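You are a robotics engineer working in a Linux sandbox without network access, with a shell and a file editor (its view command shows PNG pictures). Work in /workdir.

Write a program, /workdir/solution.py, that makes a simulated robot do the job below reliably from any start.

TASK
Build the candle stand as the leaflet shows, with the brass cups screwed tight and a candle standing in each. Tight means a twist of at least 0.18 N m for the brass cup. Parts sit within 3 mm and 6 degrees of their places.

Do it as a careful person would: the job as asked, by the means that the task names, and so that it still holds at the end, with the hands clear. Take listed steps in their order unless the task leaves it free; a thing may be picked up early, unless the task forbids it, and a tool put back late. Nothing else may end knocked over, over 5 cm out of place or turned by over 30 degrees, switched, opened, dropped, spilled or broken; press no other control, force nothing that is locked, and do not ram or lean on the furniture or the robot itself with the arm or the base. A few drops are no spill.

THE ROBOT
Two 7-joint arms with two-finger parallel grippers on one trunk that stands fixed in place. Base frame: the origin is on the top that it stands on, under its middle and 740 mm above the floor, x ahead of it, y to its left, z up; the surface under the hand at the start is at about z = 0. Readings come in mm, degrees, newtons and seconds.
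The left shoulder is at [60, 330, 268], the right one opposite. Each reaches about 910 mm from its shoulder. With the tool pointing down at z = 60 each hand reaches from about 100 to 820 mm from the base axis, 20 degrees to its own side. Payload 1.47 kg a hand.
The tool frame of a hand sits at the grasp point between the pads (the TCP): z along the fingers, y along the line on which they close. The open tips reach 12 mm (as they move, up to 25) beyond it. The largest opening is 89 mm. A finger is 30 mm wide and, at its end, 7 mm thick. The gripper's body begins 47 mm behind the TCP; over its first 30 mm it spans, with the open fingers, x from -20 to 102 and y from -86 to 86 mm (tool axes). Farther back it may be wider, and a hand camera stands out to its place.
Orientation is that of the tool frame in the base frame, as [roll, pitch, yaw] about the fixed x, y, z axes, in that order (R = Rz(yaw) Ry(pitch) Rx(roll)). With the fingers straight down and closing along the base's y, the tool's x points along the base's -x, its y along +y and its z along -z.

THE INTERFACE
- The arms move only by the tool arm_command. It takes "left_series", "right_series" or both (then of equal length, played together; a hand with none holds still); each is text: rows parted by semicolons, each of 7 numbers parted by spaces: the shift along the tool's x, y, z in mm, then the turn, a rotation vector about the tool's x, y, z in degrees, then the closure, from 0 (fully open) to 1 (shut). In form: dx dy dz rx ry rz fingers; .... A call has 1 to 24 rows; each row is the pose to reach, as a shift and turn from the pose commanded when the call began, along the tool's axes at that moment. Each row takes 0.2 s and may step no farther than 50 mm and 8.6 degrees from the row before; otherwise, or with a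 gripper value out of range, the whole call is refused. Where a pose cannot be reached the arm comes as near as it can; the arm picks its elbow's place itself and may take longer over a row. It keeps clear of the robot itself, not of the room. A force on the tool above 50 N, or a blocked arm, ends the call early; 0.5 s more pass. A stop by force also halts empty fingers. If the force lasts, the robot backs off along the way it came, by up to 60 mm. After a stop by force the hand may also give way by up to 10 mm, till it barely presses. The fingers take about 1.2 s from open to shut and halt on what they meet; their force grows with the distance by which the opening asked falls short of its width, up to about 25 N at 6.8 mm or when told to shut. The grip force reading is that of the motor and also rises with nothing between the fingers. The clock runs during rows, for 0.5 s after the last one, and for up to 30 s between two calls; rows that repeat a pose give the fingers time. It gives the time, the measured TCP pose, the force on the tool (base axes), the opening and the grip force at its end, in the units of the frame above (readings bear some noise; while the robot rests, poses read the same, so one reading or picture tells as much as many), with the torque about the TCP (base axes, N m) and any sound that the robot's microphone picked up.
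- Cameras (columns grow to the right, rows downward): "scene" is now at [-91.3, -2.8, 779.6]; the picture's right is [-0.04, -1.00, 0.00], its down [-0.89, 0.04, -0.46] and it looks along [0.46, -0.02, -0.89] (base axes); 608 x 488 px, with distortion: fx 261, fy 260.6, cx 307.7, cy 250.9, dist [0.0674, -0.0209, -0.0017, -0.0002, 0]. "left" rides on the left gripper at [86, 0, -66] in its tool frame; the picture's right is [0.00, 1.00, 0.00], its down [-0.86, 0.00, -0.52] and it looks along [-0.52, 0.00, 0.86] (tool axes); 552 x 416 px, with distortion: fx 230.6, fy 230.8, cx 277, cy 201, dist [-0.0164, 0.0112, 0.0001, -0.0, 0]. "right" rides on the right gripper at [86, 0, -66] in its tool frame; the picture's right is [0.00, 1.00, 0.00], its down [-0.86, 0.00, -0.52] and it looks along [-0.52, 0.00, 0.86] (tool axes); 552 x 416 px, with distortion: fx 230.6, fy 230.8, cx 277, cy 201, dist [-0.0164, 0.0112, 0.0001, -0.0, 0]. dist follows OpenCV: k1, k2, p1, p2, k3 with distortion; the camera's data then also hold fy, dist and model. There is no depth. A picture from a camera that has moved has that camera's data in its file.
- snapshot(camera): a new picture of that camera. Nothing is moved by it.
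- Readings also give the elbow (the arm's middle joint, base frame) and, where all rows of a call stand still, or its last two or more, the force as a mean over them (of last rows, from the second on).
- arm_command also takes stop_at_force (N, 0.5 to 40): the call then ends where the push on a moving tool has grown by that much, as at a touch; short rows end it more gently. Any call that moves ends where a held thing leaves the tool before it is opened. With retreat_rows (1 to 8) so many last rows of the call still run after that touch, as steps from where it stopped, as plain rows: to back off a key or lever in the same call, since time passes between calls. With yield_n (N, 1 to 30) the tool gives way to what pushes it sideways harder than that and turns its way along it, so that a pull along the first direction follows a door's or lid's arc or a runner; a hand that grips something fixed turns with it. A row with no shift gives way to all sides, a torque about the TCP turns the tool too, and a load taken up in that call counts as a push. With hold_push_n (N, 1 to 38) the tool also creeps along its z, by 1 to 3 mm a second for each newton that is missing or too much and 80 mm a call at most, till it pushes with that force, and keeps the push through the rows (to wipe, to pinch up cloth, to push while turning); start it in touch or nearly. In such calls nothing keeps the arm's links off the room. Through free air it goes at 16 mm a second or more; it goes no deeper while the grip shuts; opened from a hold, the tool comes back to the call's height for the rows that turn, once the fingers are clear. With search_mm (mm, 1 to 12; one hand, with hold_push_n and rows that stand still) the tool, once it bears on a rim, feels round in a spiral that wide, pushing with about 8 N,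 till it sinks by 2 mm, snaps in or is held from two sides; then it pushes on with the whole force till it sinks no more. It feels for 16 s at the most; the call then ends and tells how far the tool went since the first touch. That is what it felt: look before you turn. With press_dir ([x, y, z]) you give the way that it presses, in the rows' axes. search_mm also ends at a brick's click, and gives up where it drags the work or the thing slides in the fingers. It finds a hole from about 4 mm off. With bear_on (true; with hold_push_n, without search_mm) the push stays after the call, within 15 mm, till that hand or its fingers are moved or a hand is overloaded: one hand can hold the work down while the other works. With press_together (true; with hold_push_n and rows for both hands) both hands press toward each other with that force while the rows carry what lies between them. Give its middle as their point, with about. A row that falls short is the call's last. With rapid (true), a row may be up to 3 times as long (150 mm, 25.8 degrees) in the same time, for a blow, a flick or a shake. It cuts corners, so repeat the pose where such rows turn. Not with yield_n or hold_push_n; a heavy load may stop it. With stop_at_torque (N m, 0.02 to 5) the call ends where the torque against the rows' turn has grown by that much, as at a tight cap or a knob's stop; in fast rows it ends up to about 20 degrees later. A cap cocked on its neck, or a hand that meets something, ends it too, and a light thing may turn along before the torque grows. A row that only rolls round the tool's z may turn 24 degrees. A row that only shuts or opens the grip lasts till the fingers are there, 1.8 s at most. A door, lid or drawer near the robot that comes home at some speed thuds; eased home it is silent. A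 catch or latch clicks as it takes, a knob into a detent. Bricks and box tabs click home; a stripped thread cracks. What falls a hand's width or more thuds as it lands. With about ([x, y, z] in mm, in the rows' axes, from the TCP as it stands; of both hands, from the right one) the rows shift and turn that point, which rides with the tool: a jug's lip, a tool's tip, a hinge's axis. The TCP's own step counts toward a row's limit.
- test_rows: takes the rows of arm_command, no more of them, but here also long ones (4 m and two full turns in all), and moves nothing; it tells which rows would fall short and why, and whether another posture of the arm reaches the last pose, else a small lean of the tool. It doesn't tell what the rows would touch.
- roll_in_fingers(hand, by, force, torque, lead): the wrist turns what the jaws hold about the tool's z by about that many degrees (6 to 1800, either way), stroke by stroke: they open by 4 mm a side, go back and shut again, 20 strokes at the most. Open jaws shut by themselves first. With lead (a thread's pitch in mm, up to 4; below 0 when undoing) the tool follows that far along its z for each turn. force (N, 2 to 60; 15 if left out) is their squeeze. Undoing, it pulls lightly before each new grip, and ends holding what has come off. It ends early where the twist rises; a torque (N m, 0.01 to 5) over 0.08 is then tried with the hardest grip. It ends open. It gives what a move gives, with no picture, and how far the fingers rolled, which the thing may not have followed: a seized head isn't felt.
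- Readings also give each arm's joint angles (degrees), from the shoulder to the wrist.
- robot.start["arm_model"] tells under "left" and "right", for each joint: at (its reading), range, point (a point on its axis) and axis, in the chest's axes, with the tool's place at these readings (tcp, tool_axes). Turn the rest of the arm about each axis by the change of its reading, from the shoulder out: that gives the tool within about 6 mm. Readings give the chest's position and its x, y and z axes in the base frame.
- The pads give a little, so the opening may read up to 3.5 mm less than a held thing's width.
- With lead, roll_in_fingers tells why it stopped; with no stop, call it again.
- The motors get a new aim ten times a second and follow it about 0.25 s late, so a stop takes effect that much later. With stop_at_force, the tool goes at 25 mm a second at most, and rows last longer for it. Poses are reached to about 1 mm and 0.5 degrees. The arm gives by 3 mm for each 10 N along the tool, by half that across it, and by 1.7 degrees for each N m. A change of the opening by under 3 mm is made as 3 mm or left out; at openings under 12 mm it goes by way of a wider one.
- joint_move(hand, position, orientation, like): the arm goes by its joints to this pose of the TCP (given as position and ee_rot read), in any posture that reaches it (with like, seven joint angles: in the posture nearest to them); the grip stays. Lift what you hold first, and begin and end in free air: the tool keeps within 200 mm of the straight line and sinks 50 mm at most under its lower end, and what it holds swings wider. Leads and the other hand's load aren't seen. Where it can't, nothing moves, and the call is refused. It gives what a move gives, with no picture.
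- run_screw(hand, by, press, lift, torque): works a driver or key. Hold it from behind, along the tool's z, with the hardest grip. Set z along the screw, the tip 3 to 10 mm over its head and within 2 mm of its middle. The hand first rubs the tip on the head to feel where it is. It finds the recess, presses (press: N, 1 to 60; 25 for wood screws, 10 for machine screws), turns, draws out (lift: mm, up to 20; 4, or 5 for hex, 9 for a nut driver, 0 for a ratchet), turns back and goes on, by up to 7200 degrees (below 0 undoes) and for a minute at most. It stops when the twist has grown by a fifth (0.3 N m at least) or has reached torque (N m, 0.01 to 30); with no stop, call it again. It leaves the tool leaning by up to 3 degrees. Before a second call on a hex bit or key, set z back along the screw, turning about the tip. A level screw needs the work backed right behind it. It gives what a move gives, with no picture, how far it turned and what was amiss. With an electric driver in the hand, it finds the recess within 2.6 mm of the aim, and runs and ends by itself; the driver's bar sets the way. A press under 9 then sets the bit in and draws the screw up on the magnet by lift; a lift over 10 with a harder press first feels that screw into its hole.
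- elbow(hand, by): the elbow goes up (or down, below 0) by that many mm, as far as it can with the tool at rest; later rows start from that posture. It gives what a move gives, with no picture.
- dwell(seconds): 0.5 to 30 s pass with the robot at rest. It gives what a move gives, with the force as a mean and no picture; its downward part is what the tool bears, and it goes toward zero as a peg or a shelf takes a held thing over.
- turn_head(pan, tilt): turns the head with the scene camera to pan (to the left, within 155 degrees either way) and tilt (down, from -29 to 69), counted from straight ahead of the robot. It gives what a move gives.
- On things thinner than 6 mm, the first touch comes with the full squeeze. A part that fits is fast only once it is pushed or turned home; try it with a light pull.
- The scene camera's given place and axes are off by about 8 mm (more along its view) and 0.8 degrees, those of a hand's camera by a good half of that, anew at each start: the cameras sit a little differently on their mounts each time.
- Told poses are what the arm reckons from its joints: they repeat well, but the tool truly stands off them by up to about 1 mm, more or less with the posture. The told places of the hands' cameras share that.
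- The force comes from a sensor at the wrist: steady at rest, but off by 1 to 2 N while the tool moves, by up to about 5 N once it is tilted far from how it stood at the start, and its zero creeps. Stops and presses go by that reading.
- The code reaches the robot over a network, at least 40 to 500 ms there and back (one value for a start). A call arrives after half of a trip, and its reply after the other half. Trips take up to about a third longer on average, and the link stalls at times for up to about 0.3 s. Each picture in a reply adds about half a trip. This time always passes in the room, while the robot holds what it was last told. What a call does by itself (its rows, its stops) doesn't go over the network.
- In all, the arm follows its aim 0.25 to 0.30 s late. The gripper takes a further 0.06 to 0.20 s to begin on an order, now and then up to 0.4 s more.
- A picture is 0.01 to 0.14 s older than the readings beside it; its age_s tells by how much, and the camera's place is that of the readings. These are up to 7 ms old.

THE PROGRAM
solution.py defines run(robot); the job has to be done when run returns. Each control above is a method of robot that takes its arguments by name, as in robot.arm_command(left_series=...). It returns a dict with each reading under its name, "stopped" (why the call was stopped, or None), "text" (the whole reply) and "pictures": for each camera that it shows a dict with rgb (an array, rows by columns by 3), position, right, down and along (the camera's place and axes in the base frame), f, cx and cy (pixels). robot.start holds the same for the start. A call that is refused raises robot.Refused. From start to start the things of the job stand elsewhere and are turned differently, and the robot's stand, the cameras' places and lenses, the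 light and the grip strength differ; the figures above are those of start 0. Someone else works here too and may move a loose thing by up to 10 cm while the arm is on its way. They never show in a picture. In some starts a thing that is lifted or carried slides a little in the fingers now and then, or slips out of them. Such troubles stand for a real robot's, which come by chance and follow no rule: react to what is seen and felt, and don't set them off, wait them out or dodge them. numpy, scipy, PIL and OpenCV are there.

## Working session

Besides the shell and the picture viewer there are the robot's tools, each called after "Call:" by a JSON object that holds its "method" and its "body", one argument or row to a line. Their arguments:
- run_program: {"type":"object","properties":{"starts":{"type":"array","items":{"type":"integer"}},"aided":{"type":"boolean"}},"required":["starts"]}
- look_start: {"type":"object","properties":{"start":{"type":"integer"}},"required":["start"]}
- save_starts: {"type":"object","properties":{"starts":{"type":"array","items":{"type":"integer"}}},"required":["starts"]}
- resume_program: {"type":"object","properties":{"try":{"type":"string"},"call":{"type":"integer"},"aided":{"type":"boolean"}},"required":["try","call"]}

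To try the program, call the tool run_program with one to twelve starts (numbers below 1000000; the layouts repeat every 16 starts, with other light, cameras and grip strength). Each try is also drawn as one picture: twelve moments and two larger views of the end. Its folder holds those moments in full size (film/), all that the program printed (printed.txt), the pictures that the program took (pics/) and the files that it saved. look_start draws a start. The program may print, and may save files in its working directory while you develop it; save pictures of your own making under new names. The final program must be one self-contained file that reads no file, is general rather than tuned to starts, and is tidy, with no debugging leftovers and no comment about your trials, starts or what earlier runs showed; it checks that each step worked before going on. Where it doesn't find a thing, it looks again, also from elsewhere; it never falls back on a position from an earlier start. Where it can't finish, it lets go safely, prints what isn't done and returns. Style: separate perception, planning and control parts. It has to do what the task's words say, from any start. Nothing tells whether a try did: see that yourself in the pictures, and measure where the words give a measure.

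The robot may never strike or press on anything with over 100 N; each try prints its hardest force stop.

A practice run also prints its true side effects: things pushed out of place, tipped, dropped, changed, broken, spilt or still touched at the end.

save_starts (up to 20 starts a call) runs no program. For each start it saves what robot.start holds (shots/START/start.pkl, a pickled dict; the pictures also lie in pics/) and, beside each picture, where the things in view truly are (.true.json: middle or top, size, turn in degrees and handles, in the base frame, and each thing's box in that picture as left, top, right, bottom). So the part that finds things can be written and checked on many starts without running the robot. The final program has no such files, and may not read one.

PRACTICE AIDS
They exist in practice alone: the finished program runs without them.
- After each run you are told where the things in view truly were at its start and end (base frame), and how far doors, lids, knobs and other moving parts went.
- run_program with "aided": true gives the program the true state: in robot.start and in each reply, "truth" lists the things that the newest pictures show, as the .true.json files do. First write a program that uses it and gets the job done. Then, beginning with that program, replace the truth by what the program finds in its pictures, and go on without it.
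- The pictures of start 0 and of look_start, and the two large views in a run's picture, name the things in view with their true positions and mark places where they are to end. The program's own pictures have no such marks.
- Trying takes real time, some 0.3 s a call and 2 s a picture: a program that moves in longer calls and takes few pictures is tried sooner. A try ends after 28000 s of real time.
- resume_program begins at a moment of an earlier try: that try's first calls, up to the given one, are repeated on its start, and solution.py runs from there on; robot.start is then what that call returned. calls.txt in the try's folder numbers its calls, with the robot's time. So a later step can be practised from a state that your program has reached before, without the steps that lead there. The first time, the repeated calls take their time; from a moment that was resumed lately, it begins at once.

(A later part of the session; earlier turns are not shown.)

```bash
cd /workdir; cat src/e_plan.py
```

```text
# ======================================================================================
# Planning
# ======================================================================================

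DOWN = np.diag([-1.0, 1.0, -1.0])   # the tool's axes with the fingers straight down
FULL_OPENING = 88.7
APPROACH = 55.0     # length of the last, straight stretch toward a part
LOOK_GAP = 25.0     # how far over its rod a part is held for the last look
STROKE_STEP = 23.0  # roll of one row when screwing


def other_side(side):
    return 'left' if side == 'right' else 'right'


def hand_pose(side, position, heading, lean=0.0):
    """A pose given for the right hand, mirrored for the left; its camera looks toward the heading."""
    mirror = 1 if side == 'right' else -1
    return Pose(np.array(position) * (1, mirror, 1), turn(Z * heading * mirror) @ turn(Y * -lean) @ DOWN)


LOOKOUTS = [((470, -70, 320), 180), ((330, -110, 290), 200, -12), ((470, -330, 320), 180),
            ((400, -230, 300), 110), ((400, -230, 260), 50), ((400, -230, 260), -90)]
OTHER_LOOKOUTS = [((430, -200, 230), 150, -25), ((430, -200, 200), 180, 20), ((420, -30, 260), 90),
                  ((420, -380, 260), 215), ((330, -60, 260), 0), ((440, -350, 260), -20)]
RESTS = [((450, -400, 450), 180), ((340, -400, 300), 180), ((330, -420, 600), 180)]


def line_of_balls(a, b, radius):
    count = int(np.linalg.norm(np.subtract(b, a)) / radius) + 2
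    return np.c_[np.linspace(a, b, count), np.full(count, radius)]


def part_balls(kind, pose):
    """Spheres (x, y, z, radius) that cover a part."""
    if kind == 'candle':
        return np.array([[*pose.apply(Z * z), r] for z, r in [*((z, 12) for z in range(-46, 39, 12)), (48, 9.5), (60, 5)]])
    return np.array([[*pose.p, np.linalg.norm(SHAPES[kind].cloud, axis=1).max()]])


def rod_balls(stand, rod):
    foot = X * ROD_SPOTS[rod]
    return line_of_balls(stand.apply(foot), stand.apply(foot + Z * (ROD_LENGTHS[rod] - 4)), 6.0)


BODY_BALLS = np.vstack([[(0, 0, 5, 60)], line_of_balls((0, 0, 40), (-10, 0, 110), 34),
                        line_of_balls((-120, 0, 95), (50, 0, 95), 34), line_of_balls((-10, 0, 110), (-110, 0, 780), 38)] +
                       [line_of_balls(foot, foot + Z * 290, 64) for foot in ARM_FEET.values()])


def box(xs, ys, zs, frame=Pose()):
    """A box that spans these ranges in a frame: its pose and its half sizes."""
    spans = np.array([xs, ys, zs], float)
    return frame @ Pose(spans.mean(1)), np.abs(spans[:, 1] - spans[:, 0]) / 2


def box_distance(local, half):
    beyond = np.abs(local) - half
    return np.linalg.norm(np.maximum(beyond, 0), axis=-1) + np.minimum(beyond.max(-1), 0)


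def hand_boxes(opening):
    """The middles and half sizes of boxes that cover a hand, in tool axes."""
    tip, pad, knuckle = finger_tip(opening), opening / 2, 54 + 0.36 * opening
    boxes = [box((-24, 24), (-52, 52), (-80, -45)), box((-38, 38), (-45, 45), (-180, -80)),
             box((-57, -30), (-18, 18), (-117, -80)), box((72, 108), (-22, 22), (-96, -63)),
             box((36, 85), (-22, 22), (-125, -85))]
    for s in (-1, 1):
        boxes += [box((-15, 15), (s * pad, s * (pad + 7)), (tip - 10, tip)),
                  box((-15, 15), (s * pad, s * (pad + 13)), (tip - 38, tip - 10)),
                  box((-12, 12), (s * (pad - 3), s * (pad + 30)), (tip - 55, tip - 38)),
                  box((-12, 12), (s * 20, s * knuckle), (-85, tip - 55))]
    return np.array([pose.p for pose, _ in boxes]), np.array([half for _, half in boxes])


def tip_points(opening):
    """Points along the edges of the finger tips, in tool axes."""
    pad = opening / 2
    return block(np.linspace(-15, 15, 5), (-pad - 7, -pad, pad, pad + 7), (finger_tip(opening),))


def ground_gap(board, points):
    """How far points lie over the board or the table, allowing for doubt about the board's edge."""
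    return points[..., 2] - BOARD_TOP * (board.inside(points) > -3)


@dataclass
class Obstacles:
    balls: np.ndarray
    boxes: list
    board: Board
    top: float      # height of the tallest thing on the table

    def box_gap(self, points):
        return np.min([box_distance(pose.local(points), half) for pose, half in self.boxes], axis=0)

    def hand_gap(self, p, R, opening):
        """For each pose of a hand, its distance from the obstacles; below 0 also where it meets the ground."""
        middles, halves = hand_boxes(opening)
        corners = (middles[:, None] + halves[:, None] * block((-1, 1), (-1, 1), (-1, 1))).reshape(-1, 3)
        points = p[:, None] + np.vstack([corners, tip_points(opening)]) @ R.transpose(0, 2, 1)
        gap = self.box_gap(points).min(1)
        local = (self.balls[:, :3] - p[:, None]) @ R
        pose, ball = np.nonzero(np.linalg.norm(local + Z * 75, axis=2) < 160 + self.balls[:, 3])
        np.minimum.at(gap, pose, box_distance(local[pose, ball, None] - middles, halves).min(1) - self.balls[ball, 3])
        return np.where(ground_gap(self.board, points).min(1) < 1.0, -1.0, gap)

    def ball_gap(self, balls):
        """For each set of spheres (n x m x 4), its distance from the obstacles."""
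        centres, radii = balls[..., :3], balls[..., 3]
        apart = cdist(centres.reshape(-1, 3), self.balls[:, :3]) - self.balls[:, 3]
        return (np.minimum(apart.min(1).reshape(radii.shape), self.box_gap(centres)) - radii).min(1)


def obstacles_of(world, idle_arm, but_part=None, but_rod=None, but_stand=False):
    """All that a working arm must keep clear of; before the first survey, a cautious guess."""
    room = world.room or Room(730.0, -540.0, 650.0, (730.0, 0.0, 0.0))
    everywhere = (-2000, 2000)
    boxes = [box((room.far - 20, 2000), everywhere, everywhere), box((-2000, -340), everywhere, everywhere),
             box(everywhere, (-2000, room.right + 20), everywhere), box(everywhere, (room.left + 300, 2000), everywhere)]
    foot, *span = room.leaflet
    if span[1] > span[0]:
        boxes.append(box((-12, 120), (span[0] - 15, span[1] + 15), (-60, 320), Pose([foot, 0, 0], turn(Y * 22))))
    things = [part_balls(s.kind, s.pose) for s in world.loose if s is not but_part]
    if world.stand and not but_stand:
        boxes.append(box((-152, 152), (-44, 44), (-BASE_HEIGHT, 1), world.stand))
        things += [rod_balls(world.stand, rod) for rod in range(3) if rod != but_rod]
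        things += [part_balls(seat.kind, world.seat_pose(seat)) for seat in world.seated if seat.rod != but_rod]
    if world.rack:
        boxes.append(box((-89, 89), (-23, 23), (-RACK_TOP, 1), world.rack))
    tops = [world.seat_pose(seat).p[2] + SHAPES[seat.kind].height / 2 + 10 for seat in world.seated]
    return Obstacles(np.vstack(things + [BODY_BALLS, idle_arm + (0, 0, 0, 15)]), boxes,
                     world.board or Board(Pose(), np.full(2, 2000.0)), max(tops + [160.0]))


class Arm:
    """The kinematics of one arm; its methods take many postures at once."""

    def __init__(self, side, start):
        model = start['arm_model'][side]
        chest = Pose(start['chest position'], nearest_rotation(np.transpose(start['chest axes'])))
        self.side = side
        self.reference, self.limits = np.array(model['at']), np.array(model['range'])
        self.points = chest.apply(model['point'])
        self.axes = np.array([unit(chest.R @ axis) for axis in model['axis']])
        self.tool = chest @ Pose(model['tcp'], nearest_rotation(np.transpose(model['tool_axes'])))

    def frames(self, q):
        """The tool's places and axes, and a point on each joint's axis with that axis."""
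        R, shift, points, axes = np.tile(np.eye(3), (len(q), 1, 1)), np.zeros((len(q), 3)), [], []
        for point, axis, angle in zip(self.points, self.axes, np.radians(q - self.reference).T[..., None, None]):
            points.append(R @ point + shift)
            axes.append(R @ axis)
            skew = np.cross(np.eye(3), axis)
            R = R @ (np.eye(3) + np.sin(angle) * skew + (1 - np.cos(angle)) * (skew @ skew))
            shift = points[-1] - R @ point
        return R @ self.tool.p + shift, R @ self.tool.R, np.stack(points, 1), np.stack(axes, 1)

    def follow(self, q, p, R, rounds=5, elbow_up=False):
        """The postures that the least joint motion from q leads to at these poses, and which of them are valid."""
        for _ in range(rounds):
            at, facing, points, axes = self.frames(q)
            miss = np.c_[(p - at) / 300, Rotation.from_matrix(R @ facing.transpose(0, 2, 1)).as_rotvec(),
                         -np.radians(q[:, 2]) * elbow_up]
            swivel = np.tile(np.eye(7)[:, 2:3] * elbow_up, (len(q), 1, 1))
            gains = np.concatenate([np.cross(axes, at[:, None] - points) / 300, axes, swivel], 2)
            step = np.linalg.solve(gains @ gains.transpose(0, 2, 1) + 2e-4 * np.eye(7), gains @ miss[..., None])[..., 0]
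            q = q + np.degrees(step * np.minimum(1, 0.6 / np.abs(step).max(1, keepdims=True).clip(1e-9)))
        if elbow_up:
            q[:, 6] = (q[:, 6] + 180) % 360 - 180
        spare = np.array([8, 6, 8, 5, 8, 8, 12])
        within = ((q > self.limits[:, 0] + spare) & (q < self.limits[:, 1] - spare)).all(1)
        return q, within & (np.abs(miss).max(1) < 4e-3) & (q[:, 3] > 36)

    def reach(self, p, R):
        """The postures with the elbow up that reach these poses, and which of them are valid."""
        wrist = p - 200 * R[:, :, 2] - self.points[0]
        q = np.tile([0.0, 0, 0, 115, 0, 70, 0], (len(p), 1))
        q[:, 0] = np.degrees(np.arctan2(wrist[:, 1], wrist[:, 0])) * self.axes[0, 2]
        _, facing, _, axes = self.frames(q)
        q[:, 6] = (Rotation.from_matrix(R @ facing.transpose(0, 2, 1)).as_rotvec(degrees=True) * axes[:, 6]).sum(1)
        return self.follow(q, p, R, rounds=14, elbow_up=True)

    def posture(self, pose):
        q, valid = self.reach(pose.p[None], pose.R[None])
        return q[0] if valid[0] else None

    def pose(self, q):
        p, R, _, _ = self.frames(q[None])
        return Pose(p[0], R[0])

    def balls(self, q, whole=False):
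        """Spheres that cover the moving links, or the hand as well."""
        p, R, points, axes = self.frames(q)
        shoulder, upper, elbow, wrist, flange = (points[:, k] for k in (1, 2, 3, 4, 6))
        corner = wrist - axes[:, 4] * ((wrist - elbow) * axes[:, 4]).sum(1, keepdims=True)
        spheres = [(shoulder + (upper - shoulder) * 0.75, 65), (upper, 65), (elbow, 72), (corner, 58), (wrist, 60)]
        spheres += [(corner + (wrist - corner) * k, 52) for k in (0.2, 0.4, 0.6, 0.8)]
        spheres += [(flange - R[:, :, 2] * k, 48) for k in (30, 70, 110)]
        if whole:
            spheres += [(p + R @ np.array(at, float), r) for at, r in (((0, 0, -15), 60), ((0, 0, -85), 80), ((85, 0, -85), 40))]
        return np.stack([np.c_[centre, np.full(len(q), radius)] for centre, radius in spheres], 1)

    def gap(self, q, obstacles, opening, load=None):
        """For each posture, the distance from the obstacles of the arm, its hand and a load (spheres in tool axes)."""
        p, R, _, _ = self.frames(q)
        gap = np.minimum(obstacles.hand_gap(p, R, opening), obstacles.ball_gap(self.balls(q)))
        if load is None:
            return gap
        carried = np.dstack([p[:, None] + load[:, :3] @ R.transpose(0, 2, 1), np.tile(load[:, 3], (len(q), 1))])
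        return np.minimum(gap, obstacles.ball_gap(carried))


def route(arm, start, goal, obstacles, opening, load=None, barred=()):
    """Postures, ending with the goal, between which the arm can swing freely; or None."""
    postures = [start, goal]

    @functools.cache
    def free(i, j):
        a, b = postures[i], postures[j]
        if any(np.abs(a - x).max() < 5 and np.abs(b - y).max() < 5 for x, y in barred):
            return False
        q = np.linspace(a, b, int(np.abs(b - a).max() / 3) + 3)
        path, gap = arm.frames(q)[0], arm.gap(q, obstacles, opening, load)
        wide = np.linalg.norm(np.cross(path - path[0], unit(path[-1] - path[0])), axis=1).max() > 160
        sinks = path[:, 2].min() < min(path[0, 2], path[-1, 2]) - 35
        return not wide and not sinks and gap.min() > min(12, gap[0] - 2, gap[-1] - 2)

    if free(0, 1):
        return [goal]
    first, last, between = arm.pose(start), arm.pose(goal), arm.pose((start + goal) / 2)
    home = np.array([380, 0.4 * arm.points[0, 1], max(first.p[2], last.p[2], obstacles.top + 110)])
    middle = (first.p + last.p) / 2
    vias = [Pose(place, swing(between.axis, -Z) @ between.R)
            for place in (middle, middle + Z * 60, (middle + home) / 2, home, middle + Z * 140, home + Z * 130)]
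    for end in (first, last):
        vias += [Pose(end.p + shift, R) for shift in (Z * 80, 130 * unit(home - end.p))
                 for R in (end.R, swing(end.axis, -Z) @ end.R)]
    q, valid = arm.reach(np.array([via.p for via in vias]), np.array([via.R for via in vias]))
    postures += list(q[valid & (arm.gap(q, obstacles, opening, load) > 12)])
    for count in (1, 2, 3):
        ways = [(0, *way, 1) for way in itertools.permutations(range(2, len(postures)), count)]
        for way in sorted(ways, key=lambda way: np.abs(np.diff([postures[k] for k in way], axis=0)).sum()):
            if all(free(i, j) for i, j in itertools.pairwise(way)):
                return [postures[k] for k in way[1:]]
    return None


@dataclass
class Dive:
    """A way down to a goal: from a hover at cruising height by way of a pose near the goal."""
    cost: float
    hover: Pose
    near: Pose
    goal: Pose
    posture: np.ndarray     # at the hover


def plan_dives(arm, goals, backs, obstacles, opening, hang, now, margin=2.0):
    """Rates the dives to some goals, which are approached from goal + back; None where there is no way.

    hang is how far the hand and its load reach below the TCP; now is the arm's present posture.
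    """
    p, R = np.array([goal.p for goal in goals]), np.array([goal.R for goal in goals])
    near = p + backs
    hover = np.c_[near[:, :2], np.maximum(near[:, 2] + 20, obstacles.top + 25 + hang)]
    q, valid = arm.reach(hover, R)
    postures, gap = q, arm.gap(q, obstacles, opening)
    cost = np.abs(q[:, 6]) / 150 + np.abs(q - now).max(1) / 200 + np.abs(q[:, 4]) / 90
    for place in [hover + (near - hover) * k for k in (0.34, 0.67, 1)] + [near + (p - near) * k for k in (0.4, 0.7, 1)]:
        q, reached = arm.follow(q, place, R)
        valid &= reached
        gap = np.minimum(gap, arm.gap(q, obstacles, opening))
    cost += 4 * np.clip(1 - gap / 16, 0, 1) ** 2 + np.clip(q[:, 3] - 155, 0, 30) / 8 + np.clip(110 - q[:, 3], 0, 90) / 40
    cost += np.clip(15 - np.abs(q[:, 5]), 0, 15) / 10
    return [Dive(cost[k], Pose(hover[k], R[k]), Pose(near[k], R[k]), goals[k], postures[k])
            if valid[k] and gap[k] > margin else None for k in range(len(goals))]


@dataclass
class Hold:
    """Where a part can be held: the height along its axis that the pads close on, and its width there."""
    line: float
    width: float
    band: tuple = (-np.inf, np.inf)     # heights that the pads must keep between


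HOLDS = {'knob': [Hold(-8.5, 36)], 'ball': [Hold(0, 40)], 'disc': [Hold(0, 48)], 'candle': [Hold(25, 22, (-10, np.inf))],
         'cup': [Hold(12, 29, (-2.5, np.inf)), Hold(-13, 17.4, (-np.inf, -8.5))]}
MOST_TOOL_LEAN = 55.0


@dataclass
class Grasp:
    cost: float
    tool: Pose
    grip: Pose      # the part in tool axes
    width: float

    @property
    def opening(self):
        return self.width + 18


def pad_grips(hold, pitch):
    """The poses of a tool, in a part's frame, that hold it at this pitch, with their costs; best first."""
    R, tip, grips = turn(Y * pitch) @ DOWN, finger_tip(hold.width), []
    for aside, inset in itertools.product((0, -4, 4, -8, 8, -10, 10), (14, 11, 8.5, 7, 6, 5, 4)):
        tool = Pose(Z * hold.line - R @ (aside, 0, tip - inset), R)
        heights = tool.apply(block((-15, 15), (0,), (tip,)))[:, 2]
        if hold.band[0] < heights.min() and heights.max() < hold.band[1]:
            firmness = min(inset, 15 - abs(aside))
            grips.append((0.5 * max(0, 6 - firmness) + 0.08 * (14 - inset) + 0.2 * abs(aside), tool))
    return sorted(grips, key=lambda grip: grip[0])


def grasps(part, board):
    """The ways to take a loose part that keep the fingers off the ground, best first."""
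    found = []
    for end in (1, -1) if SHAPES[part.kind].two_way else (1,):
        axis = end * part.pose.axis
        tilt = angle_between(axis, Z)
        frame = turn(Z * np.degrees(np.arctan2(axis[1], axis[0]))) @ turn(Y * tilt)
        pitches = [p for p in (*np.arange(-180, 180, 7.5), tilt, -tilt) if abs(p) <= 90 or not SHAPES[part.kind].two_way]
        for hold, pitch in itertools.product(HOLDS[part.kind], set(pitches)):
            grips = pad_grips(hold, pitch) if abs(abs(pitch) - tilt) <= MOST_TOOL_LEAN else []
            tips = np.vstack([tip_points(hold.width), tip_points(hold.width + 18)])
            tips = np.array([tool.apply(tips) for _, tool in grips])
            for spin in range(0, 360, 15) if grips else ():
                body = Pose(part.pose.p, frame @ turn(Z * spin))
                R = body.R @ grips[0][1].R
                lean = angle_between(R[:, 2], -Z)
                fits = np.flatnonzero(ground_gap(board, body.apply(tips)).min(1) > 2.2) if lean <= MOST_TOOL_LEAN else []
                shallow = [k for k in fits if grips[k][0] > grips[fits[0]][0] + 0.55 and grips[k][1].p[0] == grips[fits[0]][1].p[0]]
                for cost, tool in (grips[k] for k in [*fits[:1], *shallow[:1]]):
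                    cost += 0.05 * lean + 0.08 * abs(pitch) + 1.5 * (abs(pitch) > 1) + 3 * abs(R[2, 1])
                    found.append(Grasp(cost, body @ tool, tool.inverse(), hold.width))
    return sorted(found, key=lambda grasp: grasp.cost)


def way_in(tool):
    """The offset from which a tool approaches a part: from above, but never across the fingers."""
    across = tool.R[:, 1]
    return APPROACH * unit(Z - across * across[2])


def way_to(kind, tool):
    return way_in(tool) * (1.3 if kind == 'candle' else 1.0)


def off_ground(board, tool, width):
    """A tool pose, raised as far as its fingers need to keep off the ground when they close on this width."""
    tips = tool.apply(np.vstack([tip_points(width), tip_points(width + 18)]))
    return tool.shifted(Z * max(0.0, 2 - ground_gap(board, tips).min()))


def gripped(tool, part, planned):
    """How a part lies in tool axes once the fingers have closed on it, centred it and squared it."""
    axis = part.pose.axis @ tool.R
    axis = unit(axis * (1, 0, 1)) * np.sign(axis @ planned.axis)
    return Pose(tool.local(part.pose.p) * (1, 0, 1), swing(planned.axis, axis) @ planned.R)


def pitch_of(grip):
    return angle_between(grip.axis, -Z)


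def can_seat(kind, grip):
    """Whether a part can go to its seat with this grip; a cup must lie on the tool's axis to be screwed."""
    if kind == 'cup':
        return pitch_of(grip) < 4 and abs(grip.p[0]) < 2.5
    return pitch_of(grip) <= MOST_TOOL_LEAN


def hang_of(kind):
    return 100.0 if kind == 'candle' else 45.0


def release_height(seat, grip, width):
    """How far above its seat a bead must be let go, so that the hand keeps off the rod and the stack."""
    if seat.kind not in BEADS:
        return 0.0
    half, (middles, halves) = SHAPES[seat.kind].height / 2, hand_boxes(width)
    lowest = max(0.5, 2 - half - grip.local(tip_points(width))[:, 2].min())
    rod = np.arange(0, seat.entry, 1.0)
    touches = box_distance(grip.apply(np.outer(rod - half, Z))[:, None] - middles, halves).min(1) < 8
    return max(lowest, seat.entry - rod[touches.argmax()]) if touches.any() else lowest


def plan_seating(arm, world, seat, grip, width, obstacles, now):
    """The dives that bring a part, held with this grip, to its seat; best first."""
    if not can_seat(seat.kind, grip):
        return []
    home, lift = world.seat_pose(seat), release_height(seat, grip, width)
    goals = [home @ Pose(Z * lift, turn(Z * spin)) @ grip.inverse() for spin in range(0, 360, 15)]
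    dives = plan_dives(arm, goals, home.axis * (seat.entry - lift + LOOK_GAP), obstacles, width + 14, hang_of(seat.kind), now)
    dives = [dive for dive in dives if dive]
    for dive in dives:
        dive.cost += abs(dive.posture[6]) / 25 * (seat.kind == 'cup')
    return sorted(dives, key=lambda dive: dive.cost)


def free_spots(world, obstacles, kind):
    """Places in the middle of the board where a part can be put down, roomiest first."""
    spots = world.board.pose.apply(block(np.arange(-280, 281, 20), np.arange(-120, 121, 20), (25,)))
    room = obstacles.ball_gap(np.c_[spots, np.zeros(len(spots))][:, None])
    merit = np.minimum(room, 75) - np.abs(spots[:, 1]) / 25 - np.abs(spots[:, 0] - 370) / 25
    return [spots[k] for k in np.argsort(-merit)[:12:4] if room[k] > SHAPES[kind].radius + 12]


def plan_set_down(arm, world, kind, grip, width, obstacles, now):
    """The dives that put a held part down on the board, upright if the grip allows, else lying; best first."""
    upright = pitch_of(grip) <= MOST_TOOL_LEAN + 3
    leans = [np.eye(3)] if upright else [turn(Y * 90), turn(Y * -90)]
    goals = []
    for spot, lean, spin in itertools.product(free_spots(world, obstacles, kind), leans, range(0, 360, 30)):
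        body = world.board.resting(SHAPES[kind], spot, turn(Z * spin) @ lean @ swing(unit(grip.R[1] * (1, 1, 0)), Y))
        tool = body @ grip.inverse()
        if angle_between(tool.axis, -Z) <= MOST_TOOL_LEAN + 10:
            goals.append(off_ground(world.board, tool, width))
    dives = plan_dives(arm, goals, Z * APPROACH, obstacles, width + 14, hang_of(kind), now) if goals else []
    return sorted((dive for dive in dives if dive), key=lambda dive: dive.cost)


@dataclass
class Fetch:
    """How to take a part; unless direct, it has to be put down and taken anew before it can be seated."""
    cost: float
    side: str
    rest: int       # where the other arm waits
    part: Sighting
    grasp: Grasp
    dive: Dive
    direct: bool


def plan_fetch(arm, world, part, seat, idle_arm, rest, now, barred):
    """The best way for one arm to take a part for a seat, or None. Barred are tool poses that did not work."""
    picking = obstacles_of(world, idle_arm, but_part=part)
    seating = obstacles_of(world, idle_arm, but_part=part, but_rod=seat.rod)
    options = [g for g in grasps(part, world.board) if not any(
        np.linalg.norm(g.tool.p - pose.p) < 25 and np.linalg.norm(turn_vector(g.tool.R @ pose.R.T)) < 20 for pose in barred)]
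    onward, best = {}, None

    def onward_cost(grasp):
        key = tuple(np.round([*grasp.grip.p, *grasp.grip.axis], 1))
        if key not in onward:
            dives = plan_seating(arm, world, seat, grasp.grip, grasp.width, seating, now)
            if dives:
                onward[key] = dives[0].cost, True
            else:
                dives = plan_set_down(arm, world, part.kind, grasp.grip, grasp.width, picking, now)
                onward[key] = dives[0].cost + 10 if dives else np.inf, False
        return onward[key]

    for _, group in itertools.groupby(enumerate(options), lambda option: option[0] // 48):
        group = [grasp for _, grasp in group]
        if best and group[0].cost + 1.5 > best.cost:
            break
        backs = np.array([way_to(part.kind, g.tool) for g in group])
        opening = max(g.opening for g in group)
        for grasp, dive in zip(group, plan_dives(arm, [g.tool for g in group], backs, picking, opening, hang_of(part.kind), now)):
            if dive and (best is None or grasp.cost + dive.cost < best.cost):
                cost, direct = onward_cost(grasp)
                cost += grasp.cost + dive.cost
                if cost < (best.cost if best else np.inf):
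                    best = Fetch(cost, arm.side, rest, part, grasp, dive, direct)
    return best


def plan_stroke(arm, q, obstacles, opening):
    """How many rows the hand may roll back and forth from this posture to screw."""
    start, counts = arm.pose(q), []
    for way in (-1, 1):
        posture, count = q[None], 0
        while count < 12:
            R = start.R @ turn(Z * way * STROKE_STEP * (count + 1))
            posture, valid = arm.follow(posture, start.p[None], R[None])
            if not valid[0] or abs(posture[0, 6]) > 150 or arm.gap(posture, obstacles, opening)[0] < 5:
                break
            count += 1
        counts.append(count)
    back = min(counts[0], max(6, 12 - counts[1]))
    return back, min(counts[1], 12 - back)


def rod_feet(stand):
    return stand.apply(np.outer(ROD_SPOTS, X))


def stands_firmly(world):
    """Whether the stand is level and will not tip when its rods are pressed on."""
    if world.stand.tilt > 0.1:
        return False
    if world.stand.p[2] < BASE_HEIGHT + BOARD_TOP / 2:
        return True
    overhang = -world.board.inside(rod_feet(world.stand)).min()
    return 7 * (overhang + 3) < world.board.inside(world.stand.p)


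def level_places(world):
    """Poses near by in which the stand lies flat on the board, clear of the loose parts; best first."""
    balls = np.vstack([part_balls(s.kind, s.pose) for s in world.loose])
    flat = swing(world.stand.axis, Z) @ world.stand.R
    half = np.array([BASE_LENGTH / 2, BASE_WIDTH / 2, 500])

    def room(pose):
        return (box_distance(pose.local(balls[:, :3]), half) - balls[:, 3]).min()

    def moved(shift, spin):
        return Pose([*world.stand.p[:2] + shift, BOARD_TOP + BASE_HEIGHT], turn(Z * spin) @ flat)

    found = []
    for *shift, spin in itertools.product(range(-120, 121, 6), range(-72, 73, 12), range(-48, 49, 6)):
        place = moved(shift, spin)
        inside = world.board.inside(rod_feet(place)).min()
        if inside > 10 and room(place) > 6:
            cost = np.hypot(*shift) / 12 + abs(spin) / 10 + max(0, 45 - inside) / 12 + max(0, 35 - room(place)) / 6
            found.append((cost, shift, spin))
    passable = (moved(shift, spin) for _, shift, spin in sorted(found) if
                min(room(moved(np.multiply(shift, k), spin * k)) for k in (0.25, 0.5, 0.75)) > min(5, room(world.stand) - 1))
    return list(itertools.islice(passable, 5))


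STAND_GRIP = Pose(Z * (ROD_LENGTHS[1] - 24), DOWN)    # the tool, in the stand's frame, when it holds the middle rod


def plan_stand_move(arm, world, place, obstacles, now):
    """A dive to the middle rod from which the stand can be carried to a place, or None."""
    grips = [Pose(R=turn(Z * spin)) @ STAND_GRIP for spin in range(0, 360, 15)]
    back = world.stand.axis * APPROACH
    taking = plan_dives(arm, [world.stand @ grip for grip in grips], back, obstacles, 30, 30, now)
    leaving = plan_dives(arm, [place @ grip for grip in grips], Z * APPROACH, obstacles, 30, 30, now)
    pairs = [(a, b) for a, b in zip(taking, leaving) if a and b and abs(a.posture[6] - b.posture[6]) < 120]
    return min(pairs, key=lambda pair: pair[0].cost + pair[1].cost, default=None)


def aligned(tool, grip, place, axis):
    """The pose nearest to this one in which a tool holds its part at a place, along an axis."""
    part = tool @ grip
    return Pose(place, swing(part.axis, axis) @ part.R) @ grip.inverse()
```

```bash
cd /workdir; cat src/b_vision.py src/d_world.py
```

```text
# ======================================================================================
# Perception
# ======================================================================================

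def sample(image, pixels):
    """Bilinear samples of an image at an (n, m, 2) array of pixels."""
    return cv2.remap(image, pixels.astype(np.float32), None, cv2.INTER_LINEAR, borderMode=cv2.BORDER_REPLICATE)


class View:
    """A picture without distortion, and the camera that took it."""

    def __init__(self, picture, mount):
        self.focal = np.array([picture['f'], picture.get('fy', picture['f'])], float)
        self.centre = np.array([picture['cx'], picture['cy']], float)
        lens = np.array([[self.focal[0], 0, self.centre[0]], [0, self.focal[1], self.centre[1]], [0, 0, 1]])
        self.rgb = cv2.undistort(np.ascontiguousarray(picture['rgb'], np.uint8), lens,
                                 np.array(picture.get('dist', np.zeros(5)), float))
        self.size = np.array(self.rgb.shape[1::-1])
        axes = np.stack([picture['right'], picture['down'], picture['along']], 1)
        self.told = Pose(picture['position'], nearest_rotation(axes))
        self.remount(mount)
        self.smooth = cv2.GaussianBlur(self.rgb.astype(np.float32), (0, 0), 0.7) + 8
        self.level = cv2.GaussianBlur(self.smooth, (0, 0), 3.0)
        r, g, b = cv2.split(np.log(self.smooth))
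        self.colour = cv2.merge([(r + g + b) / 3, r - g, (r + g) / 2 - b])  # lightness, redness, yellowness
        self.blind = np.zeros(self.rgb.shape[:2], np.uint8)
        self.paint = {}

    def remount(self, mount):
        self.camera = self.told @ Pose().nudged(mount)

    def project(self, points, camera=None):
        local = (camera or self.camera).local(points)
        return local[..., :2] / np.maximum(local[..., 2:], 5) * self.focal + self.centre

    def ray(self, pixel):
        return unit(self.camera.R @ np.r_[(pixel - self.centre) / self.focal, 1])

    def at_height(self, pixel, z):
        ray = self.ray(pixel)
        return self.camera.p + ray * (z - self.camera.p[2]) / min(ray[2], -1e-3)

    def scale(self, point):
        """Pixels to the mm at a point."""
        return self.focal[0] / max(self.camera.local(point)[2], 5)

    def without(self, clouds):
        """The same view, blind also where these convex point clouds cover it."""
        mask = np.zeros_like(self.blind)
        for cloud in clouds:
            if self.camera.local(cloud)[:, 2].mean() > 5:
                hull = cv2.convexHull(np.clip(self.project(cloud), -4000, 4000).round().astype(np.int32))
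                cv2.fillConvexPoly(mask, hull, 1)
        rest = copy.copy(self)
        rest.blind = self.blind | cv2.dilate(mask, np.ones((3, 3), np.uint8))
        return rest

    def shows(self, pixels):
        """Which of these pixels lie in the picture and are not covered."""
        inside = ((pixels > 2) & (pixels < self.size - 3)).all(-1)
        u, v = np.moveaxis(np.clip(pixels, 0, self.size - 1).round().astype(int), -1, 0)
        return inside & (self.blind[v, u] == 0)


def hull_samples(view, cloud, spacing):
    """Evenly spaced points on the outline of a convex cloud, their outward picture normals, and the outline."""
    pixels = view.project(cloud).astype(np.float32)
    corner = cv2.convexHull(pixels, returnPoints=False)[:, 0]
    following = np.roll(corner, -1)
    sides = pixels[following] - pixels[corner]
    lengths = np.linalg.norm(sides, axis=1) + 1e-9
    ends = np.cumsum(lengths)
    along = np.linspace(0, ends[-1], int(np.clip(ends[-1] / spacing, 12, 160)), endpoint=False)
    k = np.searchsorted(ends, along, side='right')
    rest = ((ends[k] - along) / lengths[k])[:, None]
    normals = np.c_[sides[k, 1], -sides[k, 0]] / lengths[k, None]
    return rest * cloud[corner[k]] + (1 - rest) * cloud[following[k]], normals, pixels[corner]


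def contour(view, shape, pose):
    """The visible edges of a shape: points, picture normals, and which of them are dark on the inside."""
    outlines = [hull_samples(view, pose.apply(piece), 2.0) for piece in shape.pieces]
    found = []
    for own, (points, normals, _) in enumerate(outlines):
        keep = np.ones(len(points), bool)
        for other, (_, _, hull) in enumerate(outlines):
            if other != own:
                keep &= [cv2.pointPolygonTest(hull, tuple(p), True) < -0.7 for p in view.project(points)]
        found.append((points[keep], normals[keep], np.full(keep.sum(), shape.paint == 'dark')))
    if shape.bore:
        for end in (1, -1) if shape.two_way else (1,):
            ring = pose.apply(lathe((shape.bore[0], end * shape.bore[1])))
            if angle_between(end * pose.axis, view.camera.p - ring.mean(0)) < 66:
                points, normals, _ = hull_samples(view, ring, 1.5)
                found.append((points, normals, np.ones(len(points), bool)))
    points, normals, dark = (np.concatenate(column) for column in zip(*found))
    seen = view.shows(view.project(points))
    return points[seen], normals[seen], dark[seen]


EDGE_STEP = 0.5
GLARE = 0.3     # pixels by which light bleeds into a dark thing
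# A step in colour counts for more than a step in shade, which shadows make too.
EDGE_MIX = np.array([[0.12, 0.12, 0.12], [1, -1, 0], [0.25, 0.25, -0.5]], np.float32).T


def edge_profiles(view, paint, points, normals, dark, reach):
    """Edge strength along each normal, from -reach to reach pixels; higher where the paint ends outward."""
    steps = np.arange(-reach, reach + 0.01, EDGE_STEP)
    line = view.project(points)[:, None] + normals[:, None] * steps[:, None]
    out = normals[:, None]
    change = (sample(view.smooth, line + out) - sample(view.smooth, line - out)) / sample(view.level, line) @ EDGE_MIX
    strength = np.linalg.norm(change, axis=2)
    liking = np.ones_like(strength)
    if paint in view.paint:
        ending = sample(view.paint[paint], line - 2 * out) - sample(view.paint[paint], line + 2 * out)
        liking = np.clip(0.4 + ending, 0.15, 1.0)
    strength[dark], liking[dark] = np.maximum(change[dark, :, 0], 0) * 1.5, 1.0
    return steps, strength, liking


def best_shift(view, shape, pose, reach):
    """The shift in the picture, up to reach pixels, that lays most of a contour on edges, and that share."""
    points, normals, dark = contour(view, shape, pose)
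    if len(points) < 8:
        return np.zeros(2), 0.0
    steps, strength, liking = edge_profiles(view, shape.paint, points, normals, dark, 1.5 * reach + 1)
    grid = np.arange(-reach, reach + 0.01, max(0.7, reach / 12))
    shifts = np.stack(np.meshgrid(grid, grid), -1).reshape(-1, 2)
    index = np.clip(np.round((shifts @ normals.T - steps[0]) / EDGE_STEP).astype(int), 0, len(steps) - 1)
    votes = (np.tanh(strength / 0.12) * liking)[np.arange(len(points)), index].mean(1)
    return shifts[votes.argmax()], float(votes.max())


def edge_offsets(view, paint, points, normals, dark, reach):
    """For each contour point: how far out its edge lies (pixels), and a weight from 0 to 1."""
    steps, strength, liking = edge_profiles(view, paint, points, normals, dark, reach + 1)
    inner = strength[:, 1:-1]
    peak = (inner >= strength[:, :-2]) & (inner >= strength[:, 2:])
    merit = np.sqrt(strength) * liking * np.exp(-0.5 * (steps / reach) ** 2)
    k = (merit[:, 1:-1] * peak).argmax(1) + 1
    each = np.arange(len(k))
    before, top, after = strength[each, k - 1], strength[each, k], strength[each, k + 1]
    fraction = np.clip((after - before) / (2 * np.maximum(2 * top - before - after, 1e-6)), -0.5, 0.5)
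    weight = np.clip((top * liking[each, k] - 0.02) / 0.06, 0, 1) * peak.any(1)
    return steps[k] + fraction * EDGE_STEP + GLARE * dark, weight


def fit(targets, start, freedom, prior=None, reaches=(4, 3, 2, 1.5, 1.5)):
    """Lays the contours of a rigid body on the edges in some views.

    Each target is a view and a shape in the body's frame. The columns of freedom (6 x n) are the shifts
    and turns by which the body may plausibly differ from the prior pose.
    Returns the pose and the share of the contours that lies on edges.
    """
    pose, prior, support = start, prior or start, 0.0
    for reach in reaches:
        rows, misses, weights = [], [], []
        for view, shape in targets:
            points, normals, dark = contour(view, shape, pose)
            if len(points) < 6:
                continue
            miss, weight = edge_offsets(view, shape.paint, points, normals, dark, reach)
            local = view.camera.local(points)
            gain = normals * view.focal / local[:, 2:]
            push = np.c_[gain, -(gain * local[:, :2]).sum(1) / local[:, 2]] @ view.camera.R.T
            rows.append(np.c_[push, np.radians(np.cross(points - pose.p, push))] @ freedom)
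            misses.append(miss)
            weights.append(weight)
        if not rows:
            return pose, 0.0
        rows, misses, weights = np.vstack(rows), np.concatenate(misses), np.concatenate(weights)
        away = np.linalg.lstsq(freedom, np.r_[pose.p - prior.p, turn_vector(pose.R @ prior.R.T)], rcond=None)[0]
        step = np.zeros(len(away))
        for _ in range(4):
            w = weights / (1 + ((misses - rows @ step) / (0.35 * reach)) ** 2)
            step = np.linalg.solve(rows.T * w @ rows + np.eye(len(step)), rows.T * w @ misses - away)
        pose = pose.nudged(freedom @ step)
        support = float(np.mean(weights / (1 + ((misses - rows @ step) / 1.1) ** 4)))
    return pose, support


def leeway(shift, rise, lean, spin=0.0):
    """Plausible departures along and about the base axes."""
    amounts = np.array([shift, shift, rise, lean, lean, spin], float)
    return np.diag(amounts)[:, amounts > 0]


def finger_tip(opening):
    """How far the finger tips reach beyond the TCP."""
    return 25 - 55 * (1 - np.sqrt(1 - (opening / 110 - 0.148) ** 2))


def hand_clouds(opening, slack):
    """The parts of a hand that its own camera sees, in tool axes, each grown by slack."""
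    tip, inner = finger_tip(opening), opening / 2 - slack
    wide, narrow = (-15 - slack, 15 + slack), (-12 - slack, 12 + slack)
    clouds = [block((-25, 24 + slack), (-56, 56), (-60, -45 + slack))]
    for side in (-1, 1):
        clouds.append(block(wide, side * np.array([inner, opening / 2 + 12 + slack]), (tip - 37, tip + slack)))
        clouds.append(np.vstack([block(narrow, side * np.array([inner + 2, opening / 2 + 17]), (tip - 45, tip - 33)),
                                 block(narrow, side * np.array([14, 58 + opening / 3]), (-60, tip - 66))]))
    return clouds


ARM_FEET = {'left': np.array([60.0, 330.0, 0.0]), 'right': np.array([60.0, -330.0, 0.0])}
ROBOT_CLOUDS = [lathe((53, 0), (53, 45)), block((-135, 72), (-28, 28), (45, 106)),
                np.vstack([block((-45, 22), (-20, 20), (100,)), block((-100, -35), (-20, 20), (330,))])]
for foot in ARM_FEET.values():
    ROBOT_CLOUDS += [lathe((66, 0), (66, 14)) + foot, lathe((52, 0), (56, 300)) + foot,
                     block((-95, 0), (-25, 25), (5, 45)) + foot]


@dataclass
class Shot:
    """A picture from a hand's camera, with that hand's pose and opening."""
    picture: dict
    tool: Pose
    opening: float


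class Camera:
    """A hand's camera: how it sits off its told place, and how it shows colours."""

    def __init__(self):
        self.mount, self.tint, self.slack = np.zeros(6), None, 6.0

    def develop(self, shot):
        hand = [shot.tool.apply(cloud) for cloud in hand_clouds(shot.opening, self.slack)]
        view = View(shot.picture, self.mount).without(hand + ROBOT_CLOUDS)
        if self.tint is not None:
            classify(view, self.tint)
        return view

    def balance(self, shots):
        self.tint = board_tint([self.develop(shot) for shot in shots])

    def calibrate(self, shots, board):
        """Finds the mount with which upright parts, seen from several sides, keep their places."""
        views = [self.develop(shot) for shot in shots]

        def level(xy):
            return board.inside(xy) > -250 and abs(board.inside(xy)) > 25

        marks = distinct([s for view in views for s in find_parts([view], board, level, SMALL_KINDS, examine_upright)
                          if s.quality > 0.7])
        guess = np.array([board.resting(SHAPES[mark.kind], mark.pose.p).p for mark in marks])
        places = guess
        for reach in (12, 0):
            sights = [(view, k, pixel) for view in views for k, mark in enumerate(marks)
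                      for pixel in centre_pixel(view, SHAPES[mark.kind], Pose(places[k]), reach)]
            if len(sights) < len(marks) + 4:
                return False
            self.mount, places = adjust_mount(sights, guess)
            for view in views:
                view.remount(self.mount)
        self.slack = 1.5
        return True


SMALL_KINDS = BEADS + ('cup',)


def centre_pixel(view, shape, pose, reach):
    """Where a view shows the middle of an upright part near this pose: one pixel, or none."""
    whole = view.camera.local(pose.p)[2] > 50 and view.shows(view.project(pose.apply(shape.cloud))).all()
    if not whole or view.ray(view.project(pose.p))[2] > -0.55:
        return []
    pose, support = fit([(view, shape)], centred(view, shape, pose, reach)[0] if reach else pose, leeway(10, 0, 0))
    return [view.project(pose.p)] if support > 0.6 else []


def adjust_mount(sights, guess):
    """The mount and the places that best explain some sights, each a view, a place's index and a pixel."""
    def misses(values):
        mount, places = Pose().nudged(values[:6]), values[6:].reshape(-1, 3)
        pixels = [(view.project(places[k], view.told @ mount) - pixel) / 0.3 for view, k, pixel in sights]
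        return np.concatenate(pixels + [values[:3] / 5, values[3:6], ((places - guess) / (50, 50, 0.3)).ravel()])

    rough = least_squares(misses, np.r_[np.zeros(6), guess.ravel()], loss='soft_l1')
    values = least_squares(misses, rough.x, loss='cauchy', f_scale=1.5).x
    return values[:6], values[6:].reshape(-1, 3)


def clouds_of(kind, pose):
    return [pose.apply(piece) for piece in SHAPES[kind].pieces]


class World:
    """What is known of the table: the room, the stand with what is seated on it, and the loose parts."""

    def __init__(self):
        self.board = self.room = self.stand = self.rack = None
        self.seats = leaflet_seats()
        self.seated = []
        self.loose = []
        self.doubtful = []      # places where a close look did not find what a far one had shown

    def needed(self, kind):
        return sum(seat.kind == kind for seat in self.seats if seat not in self.seated)

    def seat_pose(self, seat):
        return self.stand @ Pose(seat.middle)

    def topmost(self, rod):
        return max((seat for seat in self.seated if seat.rod == rod), key=lambda seat: seat.foot, default=None)

    def seated_clouds(self, stand, but=None):
        return [cloud for seat in self.seated if seat != but for cloud in clouds_of(seat.kind, stand @ Pose(seat.middle))]

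    def rod_shapes(self, rod):
        """What shows best of a rod, in the stand's frame: its topmost part and its bare end."""
        top = self.topmost(rod)
        shapes = [SHAPES[top.kind].moved(top.middle)] if top else []
        foot = (top.head if top else 0) + 3
        return shapes + ([rod_shape(rod, foot)] if foot < ROD_LENGTHS[rod] - 12 else [])

    def stand_targets(self, views, pose):
        covered = self.seated_clouds(pose)
        return ([base_target(view.without(covered), pose) for view in views] +
                [(view, shape) for view in views for rod in range(3) for shape in self.rod_shapes(rod)])

    def find_stand(self, views):
        """Looks for the stand anywhere; tells whether it was found."""
        starts = [pose for pose in (rough_base(views), self.stand) if pose]
        fits = [fit(self.stand_targets(views, pose), pose, leeway(20, 5, 5, 8), reaches=(6, 5, 4, 3, 3, 2, 2, 1.5, 1.5))
                for pose in starts]
        pose, support = max(fits, key=lambda f: f[1], default=(None, 0.0))
        log('find_stand', [round(f[1], 2) for f in fits], pose and pose.p, pose and round(pose.tilt, 1))  #DEV
        if support < 0.5:
            return False
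        if pose.R[:, 0] @ (self.stand.R[:, 0] if self.stand else Y) < 0:
            pose = pose @ Pose(R=turn(Z * 180))
        if pose.tilt < 1.2:
            ground = BOARD_TOP if pose.p[2] - BASE_HEIGHT > BOARD_TOP / 2 - 1 else 0.0
            pose = Pose([*pose.p[:2], ground + BASE_HEIGHT], swing(pose.axis, Z) @ pose.R)
        self.stand = pose
        return True

    def track_stand(self, views, rod):
        """Refits the stand near where it was, best at this rod; tells whether the views bear that out."""
        pose, support = fit(self.stand_targets(views, self.stand), self.stand, leeway(3, 0, 0, 1.5),
                            reaches=(6, 4, 3, 2, 1.5, 1.5))
        targets = [(view, shape) for view in views for shape in self.rod_shapes(rod)]
        there, rod_support = fit(targets, pose, leeway(0.3, 0, 0), reaches=(2, 1.5, 1.5))
        log('track', pose.p - self.stand.p, there.p - pose.p, 'sup %.2f %.2f' % (support, rod_support), 'rod', there.apply(X * ROD_SPOTS[rod]))  #DEV
        if min(support, rod_support) < 0.45:
            return False
        self.stand = there
        return True

    def seat_rating(self, view, seat):
        """How well a view shows a part at this seat, and how far above the seat that part lies."""
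        above = [cloud for other in self.seated if other.rod == seat.rod and other.foot > seat.foot
                 for cloud in clouds_of(other.kind, self.seat_pose(other))]
        home = self.seat_pose(seat)
        pose, quality = rated_fit([(view.without(above), SHAPES[seat.kind].moved(np.zeros(3)))], home, leeway(0.15, 3, 0))
        return quality, float((pose.p - home.p) @ home.axis)

    def open_ground(self, xy):
        """Whether a loose part can lie at this place."""
        room, (x, y) = self.room, xy[:2]
        on_leaflet = x > room.leaflet[0] and room.leaflet[1] < y < room.leaflet[2]
        on_stand = (np.abs(self.stand.local([x, y, self.stand.p[2]])[:2]) < (BASE_LENGTH / 2, BASE_WIDTH / 2)).all()
        return -90 < x < room.far and room.right < y < room.left and not on_leaflet and not on_stand

    def clear_of_stand(self, view, point=None):
        """A view that is blind to the stacks on the stand, or only to those that stand in front of a point."""
        clouds = self.seated_clouds(self.stand)
        if point is not None:
            clouds = [c for c in clouds if np.linalg.norm(c.mean(0) - view.camera.p) < np.linalg.norm(point - view.camera.p)]
        return view.without(clouds)

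    def find_loose(self, views):
        """Lists the loose parts anew, from views of the whole table."""
        views = [self.clear_of_stand(view) for view in views]
        standing = [s for s in standing_candles(views) if self.open_ground(s.pose.p)]
        if len(standing) > 1 and (self.rack is None or len(standing) == 3):
            self.rack = rectangle(np.float32([s.pose.p[:2] for s in standing]), RACK_TOP)[0]
        views = [view.without([c for s in standing for c in clouds_of('candle', s.pose)]) for view in views]
        found = standing + lying_candles(views, self.board) + find_parts(views, self.board, self.open_ground, SMALL_KINDS)
        for s in found:
            s.quality -= 0.15 * sum(np.linalg.norm(s.pose.p - place) < 8 for place in self.doubtful)
        self.loose = []
        for kind in SHAPES:
            ranked = distinct([s for s in found if s.kind == kind and self.open_ground(s.pose.p)])
            self.loose += [s for k, s in enumerate(ranked) if k < self.needed(kind) or s.quality > 0.72]

    def forget(self, part):
        self.doubtful.append(part.pose.p)
        self.loose = [s for s in self.loose if s is not part]

    def missing(self):
        return [kind for kind in SHAPES if sum(s.kind == kind for s in self.loose) < self.needed(kind)]

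    def refit(self, view, part):
        """Fits a loose part to a close view; tells whether it still lies as it was thought to."""
        view = self.clear_of_stand(view, part.pose.p)
        if part.kind == 'candle' and part.pose.tilt < 30:
            seen = examine_candle([view], part.pose)
        else:
            lean = 8 if part.pose.tilt > 0 or part.kind == 'ball' else 0
            seen = appraise([view], part.kind, part.pose, leeway(5, 0.15, lean))
        axis = seen.pose.axis * (-1 if seen.pose.axis @ part.pose.axis < 0 else 1)
        log('refit', part.kind, seen.pose.p, seen.pose.p - part.pose.p, 'tilt %.0f/%.0f q %.2f' % (part.pose.tilt, seen.pose.tilt, seen.quality))  #DEV
        if seen.quality < 0.55 or np.linalg.norm(seen.pose.p - part.pose.p) > 6 or angle_between(axis, part.pose.axis) > 15:
            return False
        if part.pose.tilt == 0 and seen.pose.tilt < 7:
            axis = Z
        part.pose = Pose(seen.pose.p, swing(part.pose.axis, axis) @ part.pose.R)
        return True

    def notice(self, view):
        """Adds the parts that a view shows where none was known."""
        def unknown(xy):
            near = np.linalg.norm(xy - view.camera.p[:2]) < 1.3 * view.camera.p[2]
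            return near and self.open_ground(xy) and all(np.linalg.norm(xy - s.pose.p[:2]) > 14 for s in self.loose)

        tall = [c for s in self.loose if s.kind == 'candle' for c in clouds_of(s.kind, s.pose)]
        for seen in find_parts([self.clear_of_stand(view).without(tall)], self.board, unknown, SMALL_KINDS):
            whole = view.shows(view.project(seen.pose.apply(SHAPES[seen.kind].cloud))).mean() > 0.8
            if seen.quality > 0.65 and whole and unknown(seen.pose.p[:2]):
                log('noticed', seen.kind, seen.pose.p, 'tilt %.0f q %.2f' % (seen.pose.tilt, seen.quality))  #DEV
                self.loose = [s for s in self.loose if np.linalg.norm(s.pose.p - seen.pose.p) > 28] + [seen]
```

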